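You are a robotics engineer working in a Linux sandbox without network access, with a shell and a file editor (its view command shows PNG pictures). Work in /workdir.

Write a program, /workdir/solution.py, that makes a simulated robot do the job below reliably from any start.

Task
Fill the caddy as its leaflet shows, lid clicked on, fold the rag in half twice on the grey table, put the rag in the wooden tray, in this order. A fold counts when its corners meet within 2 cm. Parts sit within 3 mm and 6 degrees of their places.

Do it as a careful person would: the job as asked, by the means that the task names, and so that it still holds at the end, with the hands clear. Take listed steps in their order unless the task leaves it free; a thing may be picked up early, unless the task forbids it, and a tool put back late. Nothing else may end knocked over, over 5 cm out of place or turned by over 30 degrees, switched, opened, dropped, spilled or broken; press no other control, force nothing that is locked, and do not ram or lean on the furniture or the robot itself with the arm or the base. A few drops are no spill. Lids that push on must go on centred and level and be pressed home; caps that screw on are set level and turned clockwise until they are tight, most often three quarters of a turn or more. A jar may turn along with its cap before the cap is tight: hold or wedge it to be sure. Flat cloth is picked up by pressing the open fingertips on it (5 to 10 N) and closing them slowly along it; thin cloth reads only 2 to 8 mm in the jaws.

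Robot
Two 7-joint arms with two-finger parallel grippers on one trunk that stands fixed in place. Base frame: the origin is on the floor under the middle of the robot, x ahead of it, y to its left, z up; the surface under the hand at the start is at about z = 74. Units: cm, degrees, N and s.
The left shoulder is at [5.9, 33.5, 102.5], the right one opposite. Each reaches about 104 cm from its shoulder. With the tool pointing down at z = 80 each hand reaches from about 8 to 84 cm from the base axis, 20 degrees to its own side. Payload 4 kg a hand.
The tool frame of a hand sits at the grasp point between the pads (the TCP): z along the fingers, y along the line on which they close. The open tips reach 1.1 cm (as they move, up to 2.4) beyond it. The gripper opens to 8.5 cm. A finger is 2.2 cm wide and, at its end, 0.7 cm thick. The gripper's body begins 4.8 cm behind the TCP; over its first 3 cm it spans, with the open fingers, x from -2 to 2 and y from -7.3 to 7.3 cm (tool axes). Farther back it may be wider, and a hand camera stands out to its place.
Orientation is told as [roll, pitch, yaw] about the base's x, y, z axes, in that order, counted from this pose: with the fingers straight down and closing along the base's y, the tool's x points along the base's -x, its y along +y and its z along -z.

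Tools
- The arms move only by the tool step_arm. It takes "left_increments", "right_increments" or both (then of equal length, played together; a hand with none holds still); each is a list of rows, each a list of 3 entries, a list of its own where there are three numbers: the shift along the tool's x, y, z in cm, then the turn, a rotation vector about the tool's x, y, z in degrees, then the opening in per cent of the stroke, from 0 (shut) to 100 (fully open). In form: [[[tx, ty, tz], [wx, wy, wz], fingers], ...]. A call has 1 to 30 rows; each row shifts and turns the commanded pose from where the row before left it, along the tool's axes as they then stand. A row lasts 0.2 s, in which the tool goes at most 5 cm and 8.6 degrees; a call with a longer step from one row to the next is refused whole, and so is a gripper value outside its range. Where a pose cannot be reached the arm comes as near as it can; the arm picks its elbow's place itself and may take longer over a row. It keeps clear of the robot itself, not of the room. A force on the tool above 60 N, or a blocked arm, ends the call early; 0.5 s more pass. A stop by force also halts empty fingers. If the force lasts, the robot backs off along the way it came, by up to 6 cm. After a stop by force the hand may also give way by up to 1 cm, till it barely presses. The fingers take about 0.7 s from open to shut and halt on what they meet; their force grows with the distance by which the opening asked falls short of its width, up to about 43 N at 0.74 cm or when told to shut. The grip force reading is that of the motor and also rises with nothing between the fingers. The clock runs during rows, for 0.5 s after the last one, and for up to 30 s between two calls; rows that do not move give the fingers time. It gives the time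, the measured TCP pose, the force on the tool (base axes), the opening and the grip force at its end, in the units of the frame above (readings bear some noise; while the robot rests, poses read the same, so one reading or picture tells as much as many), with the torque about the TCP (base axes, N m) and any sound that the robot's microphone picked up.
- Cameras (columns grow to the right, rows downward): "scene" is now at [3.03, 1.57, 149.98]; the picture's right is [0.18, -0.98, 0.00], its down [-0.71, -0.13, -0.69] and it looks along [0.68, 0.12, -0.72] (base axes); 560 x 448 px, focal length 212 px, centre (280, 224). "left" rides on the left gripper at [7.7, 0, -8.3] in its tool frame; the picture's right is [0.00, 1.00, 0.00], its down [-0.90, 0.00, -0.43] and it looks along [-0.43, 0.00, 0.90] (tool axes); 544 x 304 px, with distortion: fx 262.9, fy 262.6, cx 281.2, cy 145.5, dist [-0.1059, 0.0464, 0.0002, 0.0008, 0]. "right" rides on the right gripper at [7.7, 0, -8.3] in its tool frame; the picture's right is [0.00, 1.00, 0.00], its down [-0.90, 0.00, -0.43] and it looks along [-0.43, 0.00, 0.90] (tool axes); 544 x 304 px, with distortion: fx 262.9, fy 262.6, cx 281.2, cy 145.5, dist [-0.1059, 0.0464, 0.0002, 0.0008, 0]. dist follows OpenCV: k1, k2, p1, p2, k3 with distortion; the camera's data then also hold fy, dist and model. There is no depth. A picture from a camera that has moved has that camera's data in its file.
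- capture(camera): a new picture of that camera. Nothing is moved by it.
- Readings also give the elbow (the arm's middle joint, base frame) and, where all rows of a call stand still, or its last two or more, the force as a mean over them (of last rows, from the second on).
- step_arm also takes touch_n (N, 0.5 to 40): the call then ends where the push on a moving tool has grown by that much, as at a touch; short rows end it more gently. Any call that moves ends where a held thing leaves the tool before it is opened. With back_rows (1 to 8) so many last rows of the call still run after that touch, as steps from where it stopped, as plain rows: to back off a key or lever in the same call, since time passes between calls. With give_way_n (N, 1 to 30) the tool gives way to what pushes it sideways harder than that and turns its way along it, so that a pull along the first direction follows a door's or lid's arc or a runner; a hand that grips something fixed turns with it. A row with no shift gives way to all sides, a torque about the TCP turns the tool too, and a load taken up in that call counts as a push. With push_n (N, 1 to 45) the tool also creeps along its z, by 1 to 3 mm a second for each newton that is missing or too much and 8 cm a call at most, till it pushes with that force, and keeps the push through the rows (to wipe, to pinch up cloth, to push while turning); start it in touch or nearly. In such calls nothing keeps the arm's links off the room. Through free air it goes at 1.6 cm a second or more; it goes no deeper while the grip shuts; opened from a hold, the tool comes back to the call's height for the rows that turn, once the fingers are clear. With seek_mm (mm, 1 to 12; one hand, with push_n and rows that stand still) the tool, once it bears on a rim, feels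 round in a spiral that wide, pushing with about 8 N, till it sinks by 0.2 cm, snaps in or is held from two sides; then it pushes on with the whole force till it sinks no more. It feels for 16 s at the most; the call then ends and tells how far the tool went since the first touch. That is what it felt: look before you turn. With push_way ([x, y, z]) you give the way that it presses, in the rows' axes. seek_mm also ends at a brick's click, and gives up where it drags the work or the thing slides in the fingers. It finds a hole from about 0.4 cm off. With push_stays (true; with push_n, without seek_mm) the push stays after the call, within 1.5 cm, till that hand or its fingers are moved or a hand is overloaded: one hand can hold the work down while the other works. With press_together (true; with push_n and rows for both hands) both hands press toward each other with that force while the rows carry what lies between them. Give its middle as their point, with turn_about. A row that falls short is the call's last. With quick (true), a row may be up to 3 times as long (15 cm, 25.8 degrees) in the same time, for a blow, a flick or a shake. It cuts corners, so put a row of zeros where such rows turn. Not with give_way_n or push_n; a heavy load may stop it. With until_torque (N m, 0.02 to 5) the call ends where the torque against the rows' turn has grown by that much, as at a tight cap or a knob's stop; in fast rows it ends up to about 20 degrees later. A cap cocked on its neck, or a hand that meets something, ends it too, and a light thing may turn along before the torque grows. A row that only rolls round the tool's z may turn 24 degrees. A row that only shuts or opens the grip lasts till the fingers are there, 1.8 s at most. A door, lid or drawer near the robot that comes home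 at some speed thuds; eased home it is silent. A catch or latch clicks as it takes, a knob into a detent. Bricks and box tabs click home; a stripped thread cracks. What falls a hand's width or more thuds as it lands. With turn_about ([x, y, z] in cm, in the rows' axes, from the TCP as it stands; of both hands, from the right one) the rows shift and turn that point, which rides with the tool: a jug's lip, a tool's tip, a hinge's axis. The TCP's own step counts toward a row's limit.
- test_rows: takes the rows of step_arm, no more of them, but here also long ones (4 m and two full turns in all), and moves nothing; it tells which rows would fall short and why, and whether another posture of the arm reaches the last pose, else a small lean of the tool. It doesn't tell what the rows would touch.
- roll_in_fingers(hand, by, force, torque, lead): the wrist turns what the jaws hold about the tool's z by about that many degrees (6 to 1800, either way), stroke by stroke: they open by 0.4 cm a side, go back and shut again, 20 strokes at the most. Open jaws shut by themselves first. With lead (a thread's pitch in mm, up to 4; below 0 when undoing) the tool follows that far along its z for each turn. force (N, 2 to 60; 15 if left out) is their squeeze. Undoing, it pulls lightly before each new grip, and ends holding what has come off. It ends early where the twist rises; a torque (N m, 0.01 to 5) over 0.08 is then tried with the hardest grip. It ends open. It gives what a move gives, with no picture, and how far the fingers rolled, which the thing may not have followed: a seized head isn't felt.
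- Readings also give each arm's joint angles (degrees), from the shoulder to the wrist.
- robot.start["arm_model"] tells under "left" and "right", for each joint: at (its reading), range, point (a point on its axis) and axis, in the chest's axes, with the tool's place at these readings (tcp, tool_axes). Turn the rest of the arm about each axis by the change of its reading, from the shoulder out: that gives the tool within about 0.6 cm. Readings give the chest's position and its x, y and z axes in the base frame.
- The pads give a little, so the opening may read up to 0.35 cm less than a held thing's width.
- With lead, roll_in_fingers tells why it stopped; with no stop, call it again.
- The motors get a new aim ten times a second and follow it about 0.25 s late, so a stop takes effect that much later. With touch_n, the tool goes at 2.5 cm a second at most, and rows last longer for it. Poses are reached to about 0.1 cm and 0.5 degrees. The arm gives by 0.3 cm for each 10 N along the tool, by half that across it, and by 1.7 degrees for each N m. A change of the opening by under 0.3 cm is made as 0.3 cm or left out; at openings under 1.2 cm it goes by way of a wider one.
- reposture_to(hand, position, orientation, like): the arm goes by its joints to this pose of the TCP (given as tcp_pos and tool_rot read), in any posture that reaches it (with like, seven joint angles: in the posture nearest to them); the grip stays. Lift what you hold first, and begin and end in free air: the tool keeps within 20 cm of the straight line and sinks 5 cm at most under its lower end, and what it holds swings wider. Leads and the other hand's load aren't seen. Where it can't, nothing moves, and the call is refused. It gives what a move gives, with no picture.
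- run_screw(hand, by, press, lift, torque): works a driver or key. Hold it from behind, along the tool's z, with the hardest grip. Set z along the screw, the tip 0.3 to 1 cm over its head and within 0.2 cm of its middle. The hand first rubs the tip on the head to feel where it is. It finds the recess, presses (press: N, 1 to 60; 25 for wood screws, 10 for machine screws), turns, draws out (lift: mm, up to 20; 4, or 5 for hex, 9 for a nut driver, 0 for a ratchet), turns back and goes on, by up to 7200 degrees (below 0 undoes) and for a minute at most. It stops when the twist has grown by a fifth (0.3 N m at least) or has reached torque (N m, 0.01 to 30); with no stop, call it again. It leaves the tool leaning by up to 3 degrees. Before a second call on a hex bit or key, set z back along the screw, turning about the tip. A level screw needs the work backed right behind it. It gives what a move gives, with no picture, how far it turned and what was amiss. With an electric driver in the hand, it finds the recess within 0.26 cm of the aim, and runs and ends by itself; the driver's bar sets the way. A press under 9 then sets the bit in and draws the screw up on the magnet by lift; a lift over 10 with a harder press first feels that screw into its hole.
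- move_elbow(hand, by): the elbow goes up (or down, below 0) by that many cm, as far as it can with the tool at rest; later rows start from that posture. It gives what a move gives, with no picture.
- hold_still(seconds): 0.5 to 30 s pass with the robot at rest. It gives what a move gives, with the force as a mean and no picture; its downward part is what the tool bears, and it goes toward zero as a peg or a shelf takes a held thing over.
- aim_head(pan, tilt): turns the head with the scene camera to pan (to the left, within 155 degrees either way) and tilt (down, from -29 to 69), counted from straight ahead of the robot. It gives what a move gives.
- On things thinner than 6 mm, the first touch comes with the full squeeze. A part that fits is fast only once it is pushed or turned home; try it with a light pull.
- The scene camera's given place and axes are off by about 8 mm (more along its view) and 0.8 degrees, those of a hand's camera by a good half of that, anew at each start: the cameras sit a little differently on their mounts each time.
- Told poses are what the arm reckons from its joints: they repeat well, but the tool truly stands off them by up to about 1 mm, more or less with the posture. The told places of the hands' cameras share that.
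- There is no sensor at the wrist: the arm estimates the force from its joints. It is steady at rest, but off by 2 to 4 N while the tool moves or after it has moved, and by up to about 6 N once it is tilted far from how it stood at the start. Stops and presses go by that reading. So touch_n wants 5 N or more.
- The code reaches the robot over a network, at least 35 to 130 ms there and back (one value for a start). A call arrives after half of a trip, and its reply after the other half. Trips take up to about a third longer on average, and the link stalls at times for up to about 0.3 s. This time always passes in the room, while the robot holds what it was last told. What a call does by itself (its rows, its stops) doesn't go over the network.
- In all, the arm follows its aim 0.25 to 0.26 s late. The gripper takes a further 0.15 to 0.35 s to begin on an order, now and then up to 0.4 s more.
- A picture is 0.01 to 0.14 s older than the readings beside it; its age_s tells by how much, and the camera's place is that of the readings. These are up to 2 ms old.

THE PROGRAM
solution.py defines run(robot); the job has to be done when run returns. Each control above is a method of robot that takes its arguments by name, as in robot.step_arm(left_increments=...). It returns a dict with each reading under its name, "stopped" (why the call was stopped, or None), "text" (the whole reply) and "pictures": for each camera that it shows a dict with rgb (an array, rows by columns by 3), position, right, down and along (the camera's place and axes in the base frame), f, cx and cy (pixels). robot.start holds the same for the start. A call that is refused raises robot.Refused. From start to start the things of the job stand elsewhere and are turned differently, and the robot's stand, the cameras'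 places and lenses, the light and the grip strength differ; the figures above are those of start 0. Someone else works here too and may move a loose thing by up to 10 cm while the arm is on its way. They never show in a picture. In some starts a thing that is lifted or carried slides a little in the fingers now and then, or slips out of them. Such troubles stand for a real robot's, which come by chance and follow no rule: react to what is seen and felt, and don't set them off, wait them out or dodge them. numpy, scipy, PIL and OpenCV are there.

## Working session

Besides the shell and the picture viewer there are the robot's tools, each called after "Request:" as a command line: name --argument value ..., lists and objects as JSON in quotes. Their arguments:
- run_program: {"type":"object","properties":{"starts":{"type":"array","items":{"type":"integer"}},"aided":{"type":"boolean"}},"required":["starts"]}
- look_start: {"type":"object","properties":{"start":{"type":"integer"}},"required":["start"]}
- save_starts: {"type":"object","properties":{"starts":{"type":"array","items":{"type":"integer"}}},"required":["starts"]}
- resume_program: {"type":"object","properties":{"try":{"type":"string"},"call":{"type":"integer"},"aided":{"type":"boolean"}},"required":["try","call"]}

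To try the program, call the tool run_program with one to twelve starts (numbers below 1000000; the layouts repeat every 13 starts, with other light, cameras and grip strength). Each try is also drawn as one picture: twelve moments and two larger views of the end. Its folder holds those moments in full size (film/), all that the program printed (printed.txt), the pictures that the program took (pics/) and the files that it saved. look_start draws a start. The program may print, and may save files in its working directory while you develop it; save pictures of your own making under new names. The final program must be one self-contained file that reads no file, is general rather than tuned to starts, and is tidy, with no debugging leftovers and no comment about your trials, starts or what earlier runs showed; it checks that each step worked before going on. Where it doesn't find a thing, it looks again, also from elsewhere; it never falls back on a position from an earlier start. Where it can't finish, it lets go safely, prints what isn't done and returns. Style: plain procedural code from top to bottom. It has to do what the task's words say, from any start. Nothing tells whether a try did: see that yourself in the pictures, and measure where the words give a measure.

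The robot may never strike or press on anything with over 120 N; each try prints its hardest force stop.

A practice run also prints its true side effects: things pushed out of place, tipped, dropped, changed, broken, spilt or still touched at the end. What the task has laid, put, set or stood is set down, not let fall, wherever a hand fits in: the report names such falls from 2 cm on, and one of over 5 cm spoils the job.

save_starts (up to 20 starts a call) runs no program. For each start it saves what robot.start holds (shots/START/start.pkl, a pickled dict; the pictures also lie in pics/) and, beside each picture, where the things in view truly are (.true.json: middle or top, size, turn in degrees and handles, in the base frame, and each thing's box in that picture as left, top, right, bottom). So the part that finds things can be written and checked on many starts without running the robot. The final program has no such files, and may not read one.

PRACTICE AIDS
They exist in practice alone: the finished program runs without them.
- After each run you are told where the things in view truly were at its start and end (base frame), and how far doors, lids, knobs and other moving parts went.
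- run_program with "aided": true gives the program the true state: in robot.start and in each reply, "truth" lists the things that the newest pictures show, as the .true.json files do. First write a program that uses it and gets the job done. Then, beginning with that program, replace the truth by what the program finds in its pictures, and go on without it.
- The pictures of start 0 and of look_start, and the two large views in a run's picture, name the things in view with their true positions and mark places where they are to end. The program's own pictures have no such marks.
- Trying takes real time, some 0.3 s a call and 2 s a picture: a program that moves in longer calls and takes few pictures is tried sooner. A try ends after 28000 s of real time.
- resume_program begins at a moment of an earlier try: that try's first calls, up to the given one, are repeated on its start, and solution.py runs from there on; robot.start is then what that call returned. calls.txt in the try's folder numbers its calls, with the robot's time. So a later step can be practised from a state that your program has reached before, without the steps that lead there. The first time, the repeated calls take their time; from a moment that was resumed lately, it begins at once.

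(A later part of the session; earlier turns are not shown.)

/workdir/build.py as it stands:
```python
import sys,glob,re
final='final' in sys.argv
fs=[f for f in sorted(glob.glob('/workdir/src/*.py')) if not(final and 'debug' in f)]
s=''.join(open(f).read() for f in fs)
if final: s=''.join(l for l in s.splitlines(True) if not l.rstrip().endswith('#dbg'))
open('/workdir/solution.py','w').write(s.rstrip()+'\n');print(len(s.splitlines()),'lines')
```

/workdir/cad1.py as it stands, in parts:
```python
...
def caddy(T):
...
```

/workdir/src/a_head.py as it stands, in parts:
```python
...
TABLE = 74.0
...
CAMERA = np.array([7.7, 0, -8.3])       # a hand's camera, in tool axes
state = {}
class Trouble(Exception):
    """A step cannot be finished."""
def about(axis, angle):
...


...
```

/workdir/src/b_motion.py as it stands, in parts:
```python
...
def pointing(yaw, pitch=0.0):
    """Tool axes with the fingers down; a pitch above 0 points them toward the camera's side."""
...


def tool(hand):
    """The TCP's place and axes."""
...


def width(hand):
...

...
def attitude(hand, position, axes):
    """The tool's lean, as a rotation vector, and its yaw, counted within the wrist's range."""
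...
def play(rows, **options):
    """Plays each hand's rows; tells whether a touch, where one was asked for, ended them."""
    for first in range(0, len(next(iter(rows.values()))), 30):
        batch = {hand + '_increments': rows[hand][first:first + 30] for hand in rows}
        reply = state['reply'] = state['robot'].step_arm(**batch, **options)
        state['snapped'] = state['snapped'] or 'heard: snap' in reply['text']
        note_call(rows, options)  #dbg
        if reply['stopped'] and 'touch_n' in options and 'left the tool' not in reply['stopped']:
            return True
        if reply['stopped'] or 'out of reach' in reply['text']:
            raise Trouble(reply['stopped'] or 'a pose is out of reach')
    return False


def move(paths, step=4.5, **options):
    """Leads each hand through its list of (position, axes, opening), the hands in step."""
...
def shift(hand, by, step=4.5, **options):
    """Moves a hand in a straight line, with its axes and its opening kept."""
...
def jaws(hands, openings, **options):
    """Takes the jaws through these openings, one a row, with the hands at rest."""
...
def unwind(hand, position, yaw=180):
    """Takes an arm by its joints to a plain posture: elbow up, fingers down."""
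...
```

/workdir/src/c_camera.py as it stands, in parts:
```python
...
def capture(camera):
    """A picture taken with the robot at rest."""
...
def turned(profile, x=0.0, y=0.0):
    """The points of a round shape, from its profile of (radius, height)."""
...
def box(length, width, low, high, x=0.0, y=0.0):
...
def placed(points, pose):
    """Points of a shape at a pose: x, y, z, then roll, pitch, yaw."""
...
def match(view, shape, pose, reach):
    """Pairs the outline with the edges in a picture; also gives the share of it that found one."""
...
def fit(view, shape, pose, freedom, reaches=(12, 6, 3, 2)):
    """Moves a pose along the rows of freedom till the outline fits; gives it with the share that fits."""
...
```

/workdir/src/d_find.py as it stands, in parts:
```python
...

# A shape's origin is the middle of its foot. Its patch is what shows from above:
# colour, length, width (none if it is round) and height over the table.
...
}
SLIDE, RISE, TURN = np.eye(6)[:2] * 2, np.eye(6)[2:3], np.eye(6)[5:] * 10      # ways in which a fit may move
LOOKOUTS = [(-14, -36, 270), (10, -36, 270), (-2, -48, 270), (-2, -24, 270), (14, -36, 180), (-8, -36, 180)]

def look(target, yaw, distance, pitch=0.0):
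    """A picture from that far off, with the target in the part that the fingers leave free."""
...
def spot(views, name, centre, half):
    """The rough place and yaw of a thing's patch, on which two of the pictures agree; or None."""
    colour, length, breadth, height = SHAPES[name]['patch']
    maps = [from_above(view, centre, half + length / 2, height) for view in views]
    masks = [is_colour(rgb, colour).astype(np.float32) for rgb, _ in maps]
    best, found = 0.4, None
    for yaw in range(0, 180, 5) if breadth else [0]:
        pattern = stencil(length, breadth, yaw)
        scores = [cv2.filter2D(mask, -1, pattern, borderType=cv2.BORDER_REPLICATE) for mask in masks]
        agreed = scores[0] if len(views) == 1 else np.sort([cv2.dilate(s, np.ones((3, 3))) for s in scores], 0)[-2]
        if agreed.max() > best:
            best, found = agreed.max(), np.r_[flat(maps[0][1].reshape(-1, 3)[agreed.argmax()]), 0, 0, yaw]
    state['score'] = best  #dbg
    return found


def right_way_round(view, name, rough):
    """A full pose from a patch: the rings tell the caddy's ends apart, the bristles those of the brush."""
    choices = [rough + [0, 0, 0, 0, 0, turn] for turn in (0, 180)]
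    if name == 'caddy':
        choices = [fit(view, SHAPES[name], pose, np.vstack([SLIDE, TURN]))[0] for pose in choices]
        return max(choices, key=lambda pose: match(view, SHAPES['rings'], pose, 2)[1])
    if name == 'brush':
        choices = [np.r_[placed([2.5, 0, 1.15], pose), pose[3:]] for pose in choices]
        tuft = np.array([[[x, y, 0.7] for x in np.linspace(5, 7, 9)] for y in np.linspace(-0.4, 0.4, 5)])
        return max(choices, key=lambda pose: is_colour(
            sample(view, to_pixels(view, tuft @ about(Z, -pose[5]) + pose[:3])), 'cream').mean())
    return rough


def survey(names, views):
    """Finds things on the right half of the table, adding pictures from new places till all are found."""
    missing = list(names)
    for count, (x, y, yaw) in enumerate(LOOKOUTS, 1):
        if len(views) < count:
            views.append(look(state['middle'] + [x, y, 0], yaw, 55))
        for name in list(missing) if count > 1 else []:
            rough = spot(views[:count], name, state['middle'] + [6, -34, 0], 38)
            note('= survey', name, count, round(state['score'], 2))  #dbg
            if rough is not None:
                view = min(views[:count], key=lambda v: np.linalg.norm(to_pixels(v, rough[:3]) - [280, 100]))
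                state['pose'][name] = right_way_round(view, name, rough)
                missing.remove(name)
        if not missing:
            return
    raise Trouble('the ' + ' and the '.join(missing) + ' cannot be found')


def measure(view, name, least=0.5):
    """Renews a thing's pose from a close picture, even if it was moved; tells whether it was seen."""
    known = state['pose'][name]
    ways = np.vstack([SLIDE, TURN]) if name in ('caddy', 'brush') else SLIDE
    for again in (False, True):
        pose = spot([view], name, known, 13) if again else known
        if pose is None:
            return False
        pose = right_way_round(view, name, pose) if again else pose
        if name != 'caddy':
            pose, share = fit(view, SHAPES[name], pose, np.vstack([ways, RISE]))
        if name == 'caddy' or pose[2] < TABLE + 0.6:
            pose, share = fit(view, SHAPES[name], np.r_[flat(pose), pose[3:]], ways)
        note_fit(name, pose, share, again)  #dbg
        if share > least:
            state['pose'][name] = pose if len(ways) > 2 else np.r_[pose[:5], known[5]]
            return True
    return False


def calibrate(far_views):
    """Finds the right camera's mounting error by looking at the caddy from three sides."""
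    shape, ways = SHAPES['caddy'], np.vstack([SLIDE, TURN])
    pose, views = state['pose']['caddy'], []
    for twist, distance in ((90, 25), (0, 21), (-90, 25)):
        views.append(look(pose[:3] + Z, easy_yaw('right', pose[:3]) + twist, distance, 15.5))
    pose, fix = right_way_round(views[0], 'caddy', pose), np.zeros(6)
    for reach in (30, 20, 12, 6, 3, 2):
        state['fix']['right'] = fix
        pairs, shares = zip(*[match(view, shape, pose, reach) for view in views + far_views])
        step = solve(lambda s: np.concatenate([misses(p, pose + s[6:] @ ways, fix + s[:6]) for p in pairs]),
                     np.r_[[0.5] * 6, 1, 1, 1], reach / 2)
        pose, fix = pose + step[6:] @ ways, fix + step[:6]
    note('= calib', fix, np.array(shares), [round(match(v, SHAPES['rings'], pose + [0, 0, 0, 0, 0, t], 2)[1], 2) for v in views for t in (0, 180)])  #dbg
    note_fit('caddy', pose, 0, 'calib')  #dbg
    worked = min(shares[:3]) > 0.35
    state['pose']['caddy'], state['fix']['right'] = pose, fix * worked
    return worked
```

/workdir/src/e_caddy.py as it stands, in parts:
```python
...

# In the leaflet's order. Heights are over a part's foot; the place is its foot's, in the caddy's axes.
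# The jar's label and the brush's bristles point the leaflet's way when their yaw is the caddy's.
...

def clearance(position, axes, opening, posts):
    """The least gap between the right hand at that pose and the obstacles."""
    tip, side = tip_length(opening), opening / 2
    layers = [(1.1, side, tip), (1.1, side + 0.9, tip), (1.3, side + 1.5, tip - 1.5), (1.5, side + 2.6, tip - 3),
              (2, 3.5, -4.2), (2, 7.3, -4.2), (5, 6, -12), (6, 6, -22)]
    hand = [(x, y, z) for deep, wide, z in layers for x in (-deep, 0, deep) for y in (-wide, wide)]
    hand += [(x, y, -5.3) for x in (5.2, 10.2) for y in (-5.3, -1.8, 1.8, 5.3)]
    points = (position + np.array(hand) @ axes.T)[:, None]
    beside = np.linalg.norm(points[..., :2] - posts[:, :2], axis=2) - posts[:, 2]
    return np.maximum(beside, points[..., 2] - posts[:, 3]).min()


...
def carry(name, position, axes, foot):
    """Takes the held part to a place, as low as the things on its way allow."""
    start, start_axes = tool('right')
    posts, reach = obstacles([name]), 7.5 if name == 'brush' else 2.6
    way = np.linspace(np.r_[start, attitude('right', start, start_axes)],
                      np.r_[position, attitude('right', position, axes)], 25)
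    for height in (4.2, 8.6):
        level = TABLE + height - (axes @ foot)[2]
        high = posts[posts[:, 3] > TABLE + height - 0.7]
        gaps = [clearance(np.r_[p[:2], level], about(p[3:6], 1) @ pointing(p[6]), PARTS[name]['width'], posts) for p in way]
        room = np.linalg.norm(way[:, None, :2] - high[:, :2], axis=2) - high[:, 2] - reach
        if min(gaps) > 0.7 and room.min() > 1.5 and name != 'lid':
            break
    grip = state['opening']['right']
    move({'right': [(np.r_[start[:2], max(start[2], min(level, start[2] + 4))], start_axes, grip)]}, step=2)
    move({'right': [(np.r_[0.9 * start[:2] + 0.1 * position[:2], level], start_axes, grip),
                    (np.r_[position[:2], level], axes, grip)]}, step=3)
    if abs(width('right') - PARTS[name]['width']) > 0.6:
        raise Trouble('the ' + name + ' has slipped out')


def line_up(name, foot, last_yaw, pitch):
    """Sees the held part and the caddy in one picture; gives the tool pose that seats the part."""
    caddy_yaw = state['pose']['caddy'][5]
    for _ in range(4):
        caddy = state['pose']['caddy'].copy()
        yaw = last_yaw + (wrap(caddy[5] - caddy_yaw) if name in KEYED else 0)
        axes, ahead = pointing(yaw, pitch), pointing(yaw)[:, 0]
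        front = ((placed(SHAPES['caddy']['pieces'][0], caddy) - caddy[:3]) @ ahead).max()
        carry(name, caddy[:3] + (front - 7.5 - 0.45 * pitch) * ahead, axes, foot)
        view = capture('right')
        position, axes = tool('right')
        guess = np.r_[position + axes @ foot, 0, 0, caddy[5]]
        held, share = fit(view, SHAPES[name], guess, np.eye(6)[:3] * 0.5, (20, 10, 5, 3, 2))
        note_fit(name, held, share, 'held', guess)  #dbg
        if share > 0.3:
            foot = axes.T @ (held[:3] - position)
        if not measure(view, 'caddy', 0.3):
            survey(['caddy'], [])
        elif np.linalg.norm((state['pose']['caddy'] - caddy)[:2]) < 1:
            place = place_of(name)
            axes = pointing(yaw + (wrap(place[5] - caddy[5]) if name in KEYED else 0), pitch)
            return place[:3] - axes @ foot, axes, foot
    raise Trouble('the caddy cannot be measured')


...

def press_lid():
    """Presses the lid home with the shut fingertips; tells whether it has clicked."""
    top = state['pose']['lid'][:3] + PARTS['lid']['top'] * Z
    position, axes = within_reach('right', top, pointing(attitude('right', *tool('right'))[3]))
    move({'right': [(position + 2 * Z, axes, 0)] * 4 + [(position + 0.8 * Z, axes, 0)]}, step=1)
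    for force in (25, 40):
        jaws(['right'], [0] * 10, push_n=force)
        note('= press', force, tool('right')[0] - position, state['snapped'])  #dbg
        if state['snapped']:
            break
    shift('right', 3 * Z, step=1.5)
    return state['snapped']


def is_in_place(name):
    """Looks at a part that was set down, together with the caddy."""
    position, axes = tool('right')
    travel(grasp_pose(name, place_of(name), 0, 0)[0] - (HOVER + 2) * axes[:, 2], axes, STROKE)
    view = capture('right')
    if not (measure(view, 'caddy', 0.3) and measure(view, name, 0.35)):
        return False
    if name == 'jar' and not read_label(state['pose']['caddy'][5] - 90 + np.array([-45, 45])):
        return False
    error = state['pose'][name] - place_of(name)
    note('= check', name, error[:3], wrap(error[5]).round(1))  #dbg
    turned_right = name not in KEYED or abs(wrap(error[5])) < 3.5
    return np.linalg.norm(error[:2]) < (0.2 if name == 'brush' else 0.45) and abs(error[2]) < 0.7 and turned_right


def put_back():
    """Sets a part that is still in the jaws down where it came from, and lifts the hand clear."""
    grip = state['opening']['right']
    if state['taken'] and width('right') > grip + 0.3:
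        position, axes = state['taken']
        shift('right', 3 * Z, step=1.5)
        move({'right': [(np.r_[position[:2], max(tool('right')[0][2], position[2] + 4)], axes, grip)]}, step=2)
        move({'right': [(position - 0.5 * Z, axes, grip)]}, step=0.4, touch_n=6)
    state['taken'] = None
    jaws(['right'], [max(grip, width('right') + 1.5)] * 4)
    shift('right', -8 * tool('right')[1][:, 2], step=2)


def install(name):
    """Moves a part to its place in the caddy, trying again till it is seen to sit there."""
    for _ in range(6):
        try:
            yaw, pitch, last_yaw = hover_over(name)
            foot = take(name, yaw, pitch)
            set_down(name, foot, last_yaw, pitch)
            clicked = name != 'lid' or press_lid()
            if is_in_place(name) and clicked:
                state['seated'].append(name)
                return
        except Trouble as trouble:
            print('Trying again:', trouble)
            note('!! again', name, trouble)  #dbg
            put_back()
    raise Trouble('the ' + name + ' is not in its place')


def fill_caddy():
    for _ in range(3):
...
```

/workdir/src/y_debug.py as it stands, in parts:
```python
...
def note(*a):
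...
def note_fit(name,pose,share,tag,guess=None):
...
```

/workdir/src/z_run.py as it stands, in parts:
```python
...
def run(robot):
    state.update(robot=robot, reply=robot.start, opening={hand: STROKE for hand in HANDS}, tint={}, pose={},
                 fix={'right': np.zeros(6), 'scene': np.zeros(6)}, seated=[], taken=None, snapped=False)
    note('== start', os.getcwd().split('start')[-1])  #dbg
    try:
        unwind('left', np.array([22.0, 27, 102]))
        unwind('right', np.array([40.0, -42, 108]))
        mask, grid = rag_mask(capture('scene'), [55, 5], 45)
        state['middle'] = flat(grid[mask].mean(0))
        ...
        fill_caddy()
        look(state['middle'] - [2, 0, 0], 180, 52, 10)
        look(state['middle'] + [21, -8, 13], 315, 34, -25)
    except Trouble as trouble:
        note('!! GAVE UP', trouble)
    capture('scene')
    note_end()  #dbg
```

```bash
cd /workdir && python3 - <<'E'
import re
def sub(f,a,b,n=1):
    s=open(f).read();assert s.count(a)>=1,(f,a);open(f,'w').write(s.replace(a,b) if n==0 else s.replace(a,b,n))
f='src/b_motion.py'
sub(f,"""        if reply['stopped'] and 'touch_n' in options and 'left the tool' not in reply['stopped']:
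            return True""","""        if reply['stopped'] and {'touch_n', 'seek_mm'} & set(options) and 'left the tool' not in reply['stopped']:
            return True""")
f='src/d_find.py'
s=open(f).read()
a=s.index("# A shape's origin");b=s.index("SLIDE, RISE")
s=s[:a]+'''# A shape's origin is the middle of its foot, which rests at one of its levels over the table.
# Its patch is what shows from above: colour, length, width (none if it is round) and height.
HANDLE = turned([(0.55, -7.52), (0.7, -7.05), (0.7, 1.5), (0.7, 2.5)])[:, ::-1] + 0.7 * Z
AT_FERRULE = HANDLE[:, 0] > 2
SHAPES = {
    'caddy': {'pieces': [box(19, 11, 0, 1), turned([(3.25, 1), (3.25, 2.8)], -5, 2),
                         turned([(2.8, 1), (2.8, 2.2)], 5, 2),
                         box(0.8, 3.7, 1, 2.8, -6, -3.4), box(0.8, 3.7, 1, 2.8, 3, -3.4)],
              'holes': [turned([(2.55, 2.78)], -5, 2), turned([(2.15, 2.2)], 5, 2)], 'shaded_below': 0.5,
              'contrast': (1, 0, -1), 'levels': [0], 'patch': ('wood', 19, 11, 1.2)},
    'jar': {'pieces': [turned([(2.08, 6)])],
            'contrast': (0, 0, -1), 'levels': [0, 1], 'patch': ('paste', 4, None, 5.6)},
    'lid': {'pieces': [turned([(2.6, 0.05), (2.6, 1.4)])],
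            'contrast': (1, -1, 0), 'levels': [0, 1, 6.1], 'patch': ('red', 5.2, None, 1)},
    'damper': {'pieces': [turned([(1.85, 3), (1.3, 3.4)])],
               'contrast': (1, -1, 0), 'levels': [0, 1], 'patch': ('orange', 3.5, None, 3)},
    'brush': {'pieces': [HANDLE[~AT_FERRULE | (HANDLE[:, 2] > 0.69)]], 'holes': [HANDLE[AT_FERRULE & (HANDLE[:, 2] > 1)]],
              'contrast': (-1, 0, 1), 'levels': [0, 1.15, 1.9], 'patch': ('blue', 10, 1.4, 1.8)},
}
'''+s[b:]
s=s.replace("LOOKOUTS = [(-14, -36, 270), (10, -36, 270), (-2, -48, 270), (-2, -24, 270), (14, -36, 180), (-8, -36, 180)]",
"""LOOKOUTS = [(-12, -33, 270, 55), (10, -33, 270, 55), (-2, -46, 270, 50), (0, -24, 270, 45),
            (14, -33, 180, 40), (-8, -36, 180, 40), (4, -40, 270, 38)]     # from the rag: x, y; yaw, distance""")
s=s.replace("for count, (x, y, yaw) in enumerate(LOOKOUTS, 1):","for count, (x, y, yaw, distance) in enumerate(LOOKOUTS, 1):").replace("[x, y, 0], yaw, 55))","[x, y, 0], yaw, distance))")
s=s.replace("best, found = 0.4, None","best, found = 0.5, None")
s=s.replace("""        choices = [fit(view, SHAPES[name], pose, np.vstack([SLIDE, TURN]))[0] for pose in choices]
        return max(choices, key=lambda pose: match(view, SHAPES['rings'], pose, 2)[1])
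""","""        fits = [fit(view, SHAPES[name], pose, np.vstack([SLIDE, TURN])) for pose in choices]
        return max(fits, key=lambda found: found[1])[0]
""")
a=s.index("def measure");b=s.index("def calibrate")
s=s[:a]+'''def measure(view, name, least=0.5):
    """Renews a thing's pose from a close picture, even if it was moved; tells whether it was seen."""
    shape, known = SHAPES[name], state['pose'][name]
    ways = np.vstack([SLIDE, TURN]) if name in ('caddy', 'brush') else SLIDE
    for moved in (False, True):
        pose = spot([view], name, known, 13) if moved else known.copy()
        if pose is None:
            return False
        if moved:
            pose = right_way_round(view, name, pose)
        if len(shape['levels']) > 1:
            pose = fit(view, shape, pose, np.vstack([ways, RISE]))[0]
            pose[2] = min(TABLE + np.array(shape['levels']), key=lambda level: abs(level - 0.15 - pose[2]))
        pose, share = fit(view, shape, pose, ways, (6, 3, 2))
        note_fit(name, pose, share, moved)  #dbg
        if share > least:
            state['pose'][name] = pose if len(ways) > 2 else np.r_[pose[:5], known[5]]
            return True
    return False


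'''+s[b:]
s=s.replace("""    note('= calib', fix, np.array(shares), [round(match(v, SHAPES['rings'], pose + [0, 0, 0, 0, 0, t], 2)[1], 2) for v in views for t in (0, 180)])  #dbg""","""    note('= calib', fix, np.array(shares))  #dbg""")
open(f,'w').write(s)

f='src/e_caddy.py'
s=open(f).read()
a=s.index("# In the leaflet's order");b=s.index("def clearance")
s=s[:a]+'''# In the leaflet's order. Heights are over a part's foot; the place is its foot's, in the axes of its base,
# whose rim stands that much higher. The label and the bristles point the leaflet's way at the caddy's yaw.
PARTS = {
    'jar': {'width': 5.0, 'opening': 7.5, 'tips': 3.3, 'top': 6.0, 'base': 'caddy', 'place': (-5, 2, 1), 'rim': 1.8},
    'lid': {'width': 5.2, 'opening': 7.2, 'tips': 0.35, 'top': 1.4, 'base': 'jar', 'place': (0, 0, 5.1), 'rim': 1.0},
    'damper': {'width': 4.2, 'opening': 6.2, 'tips': 1.6, 'top': 3.4, 'base': 'caddy', 'place': (5, 2, 1), 'rim': 1.3},
    'brush': {'width': 1.4, 'opening': 3.4, 'tips': -0.1, 'top': 1.4, 'base': 'caddy', 'place': (0, -3.4, 1.9), 'rim': 0.9},
}
KEYED = ('jar', 'brush')
HOVER = 12.0


def place_of(name):
    base = state['pose'][PARTS[name]['base']]
    return np.r_[placed(PARTS[name]['place'], base), base[3:]]


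def obstacles(but):
    """Upright cylinders (x, y, radius, top) round the things and round the leaflet behind the rag."""
    posts = [(state['middle'][0] + x, state['middle'][1] + y, 3, TABLE + top)
             for x, top in ((19, 8), (22, 17), (25, 27), (30, 27)) for y in range(-21, 22, 3)]
    for name in set(state['pose']) - set(but):
        pose = state['pose'][name]
        if name == 'caddy':
            posts += [(*placed([x, y, 0], pose)[:2], 3, TABLE + 2.8) for x in np.linspace(-7, 7, 5) for y in (-3, 3)]
        elif name == 'brush':
            posts += [(*placed([x, 0, 0], pose)[:2], 1.8, pose[2] + 1.4) for x in np.linspace(-6, 6, 7)]
        else:
            posts.append((*pose[:2], PARTS[name]['width'] / 2, pose[2] + PARTS[name]['top']))
    return np.array(posts)


'''+s[b:]
a=s.index("def line_up");b=s.index("def press_lid")
s=s[:a]+'''def find_base(view, name):
    """Renews the pose of a part's base and of what sits on it; tells whether it stands where it stood."""
    base = PARTS[name]['base']
    known = state['pose'][base].copy()
    seen = measure(view, base, 0.3)
    if not seen:
        survey(['caddy'], [])
    if base == 'caddy' or not seen:
        for part in state['seated']:
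            state['pose'][part] = place_of(part)
    return seen and np.linalg.norm((state['pose'][base] - known)[:2]) < 1


def line_up(name, foot, last_yaw, pitch):
    """Sees the held part and its place in one picture; gives the tool pose that seats the part."""
    planned = place_of(name)[5]
    for _ in range(4):
        axes = pointing(last_yaw + (place_of(name)[5] - planned) * (name in KEYED), pitch)
        carry(name, place_of(name)[:3] - axes @ (CAMERA + 14 * about(Y, -8.5) @ Z), axes, foot)
        view = capture('right')
        position, axes = tool('right')
        guess = np.r_[position + axes @ foot, 0, 0, place_of(name)[5]]
        fits = [fit(view, SHAPES[name], guess - np.r_[sunk * Z, 0, 0, 0], np.eye(6)[:3] * 0.5, reaches)
                for sunk, reaches in ((0, (6, 3, 2)), (0.5, (6, 3, 2)), (1, (6, 3, 2)), (0, (20, 10, 5, 3, 2)))]
        held, share = max(fits, key=lambda found: found[1])
        note_fit(name, held, share, 'held', guess)  #dbg
        if share > 0.3:
            foot = axes.T @ (held[:3] - position)
        if find_base(view, name):
            axes = pointing(last_yaw + (place_of(name)[5] - planned) * (name in KEYED), pitch)
            return place_of(name)[:3] - axes @ foot, axes, foot
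    raise Trouble('the caddy cannot be measured')


def set_down(name, foot, last_yaw, pitch):
    """Lowers the held part into its place, feeling for it if it bears on the rim, and lets go."""
    part, grip = PARTS[name], state['opening']['right']
    for _ in range(3):
        position, axes, foot = line_up(name, foot, last_yaw, pitch)
        on_rim = position[2] + 0.15 + part['rim'] / 2
        move({'right': [(np.r_[position[:2], tool('right')[0][2]], axes, grip)]}, step=2)
        move({'right': [(position + (part['rim'] + 0.8) * Z, axes, grip)]}, step=2)
        move({'right': [(position - 0.8 * Z, axes, grip)]}, step=0.25, touch_n=6)
        note('= touch', name, tool('right')[0] - position, state['reply']['right_wrist_force'], state['snapped'])  #dbg
        if tool('right')[0][2] > on_rim:
            jaws(['right'], [grip] * 5, push_n=10, seek_mm=5, push_way=(axes.T @ -Z).tolist())
            note('= SEEK', name, tool('right')[0] - position, state['reply']['stopped'])  #dbg
        if tool('right')[0][2] < on_rim:
            jaws(['right'], part['width'] + np.array([0, 1.2, 1.2, 1.2]))
            state['taken'], state['pose'][name] = None, place_of(name)
            shift('right', (part['top'] - part['tips'] + 1.5) * Z, step=1.5)
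            return
        shift('right', 2 * Z, step=1)
    raise Trouble('the ' + name + ' does not go into its place')


'''+s[b:]
s=s.replace("""    if not (measure(view, 'caddy', 0.3) and measure(view, name, 0.35)):
        return False""","""    if not (measure(view, name, 0.35) and (name == 'lid' or find_base(view, name))):
        return False""")
s=s.replace("""    \"\"\"Looks at a part that was set down, together with the caddy.\"\"\"""","""    \"\"\"Looks at a part that was set down, together with its base.\"\"\"""")
s=s.replace("""        if min(gaps) > 0.7 and room.min() > 1.5 and name != 'lid':
            break
""","""        if min(gaps) > 0.7 and room.min() > 1.5:
            break
""")
open(f,'w').write(s)
E
sed -n '/^def carry/,/^def find_base/p' src/e_caddy.py
```

```text
def carry(name, position, axes, foot):
    """Takes the held part to a place, as low as the things on its way allow."""
    start, start_axes = tool('right')
    posts, reach = obstacles([name]), 7.5 if name == 'brush' else 2.6
    way = np.linspace(np.r_[start, attitude('right', start, start_axes)],
                      np.r_[position, attitude('right', position, axes)], 25)
    for height in (4.2, 8.6):
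        level = TABLE + height - (axes @ foot)[2]
        high = posts[posts[:, 3] > TABLE + height - 0.7]
        gaps = [clearance(np.r_[p[:2], level], about(p[3:6], 1) @ pointing(p[6]), PARTS[name]['width'], posts) for p in way]
        room = np.linalg.norm(way[:, None, :2] - high[:, :2], axis=2) - high[:, 2] - reach
        if min(gaps) > 0.7 and room.min() > 1.5:
            break
    grip = state['opening']['right']
    move({'right': [(np.r_[start[:2], max(start[2], min(level, start[2] + 4))], start_axes, grip)]}, step=2)
    move({'right': [(np.r_[0.9 * start[:2] + 0.1 * position[:2], level], start_axes, grip),
                    (np.r_[position[:2], level], axes, grip)]}, step=3)
    if abs(width('right') - PARTS[name]['width']) > 0.6:
        raise Trouble('the ' + name + ' has slipped out')


def find_base(view, name):
```

```bash
cd /workdir && python3 - <<'E'
f='src/e_caddy.py'
s=open(f).read()
a=s.index("def carry");b=s.index("def find_base")
s=s[:a]+'''def carry(name, position, axes, foot):
    """Takes the held part close to its place, low over the table till something tall is in its way."""
    start, start_axes = tool('right')
    posts, grip = obstacles([name]), state['opening']['right']
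    tall, reach = posts[posts[:, 3] > TABLE + 3.5], 9 if name == 'brush' else 4
    low, high = TABLE + np.array([4.2, 8.6]) - (axes @ foot)[2]
    way = np.linspace(np.r_[start, attitude('right', start, start_axes)],
                      np.r_[position, attitude('right', position, axes)], 25)
    way = [(np.r_[p[:2], low], about(p[3:6], 1) @ pointing(p[6]), grip) for p in way]
    free = [clearance(p, a, PARTS[name]['width'], posts) > 0.7
            and np.all(np.linalg.norm(p[:2] - tall[:, :2], axis=1) > tall[:, 2] + reach)
            for p, a, _ in way + [(np.r_[place_of(name)[:2], low], axes, grip)]]
    if all(free):
        path = [way[0], way[-1]]
    else:
        last = way[max(free.index(False) - 1, 0)]
        path = [way[0], last] * free[0] + [(np.r_[p[:2], high], a, grip) for p, a, _ in (last, way[-1])]
    move({'right': path}, step=2.5)
    if abs(width('right') - PARTS[name]['width']) > 0.6:
        raise Trouble('the ' + name + ' has slipped out')


'''+s[b:]
s=s.replace('''            note('!! again', name, trouble)  #dbg
            put_back()
''','''            note('!! again', name, trouble)  #dbg
            try:
                put_back()
            except Trouble:
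                put_back()
''')
s=s.replace('''    grip = state['opening']['right']
    if state['taken'] and width('right') > grip + 0.3:
        position, axes = state['taken']
''','''    grip, taken, state['taken'] = state['opening']['right'], state['taken'], None
    if taken and width('right') > grip + 0.3:
        position, axes = taken
''').replace("""    state['taken'] = None
    jaws(['right'], [max(grip""","""    jaws(['right'], [max(grip""")
open(f,'w').write(s)
f='src/z_run.py'
s=open(f).read()
s=s.replace("""        look(state['middle'] - [2, 0, 0], 180, 52, 10)
        look(state['middle'] + [21, -8, 13], 315, 34, -25)
""","""        look(state['middle'] - [2, 0, 0], 180, 52, 10)
        look(state['middle'] - [14, 0, 0], 180, 35, 10)
        look(state['middle'] + [21, -8, 13], 315, 34, -25)
        unwind('right', np.array([40.0, -42, 108]))
""")
open(f,'w').write(s)
E
python3 build.py && python3 mock.py 4; tail -3 /tmp/mock_start4/log.txt | cut -c1-200
```

```text
838 lines
Trying again: the jar cannot be measured
Trying again: the jar cannot be measured
Trying again: the jar cannot be measured
Trying again: the jar cannot be measured
Trying again: the jar cannot be measured
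Trying again: the jar cannot be measured
mock ok 4 667.6
!! GAVE UP the jar is not in its place
  picture 159 run
= END jar [ 16.73 -17.41  -1.  ] 75.0 lid [ -9.13 -30.45  -5.1 ] damper [ -4.76 -22.61  -1.  ] brush [-3.51 -8.84 -0.7 ] -180.0
```

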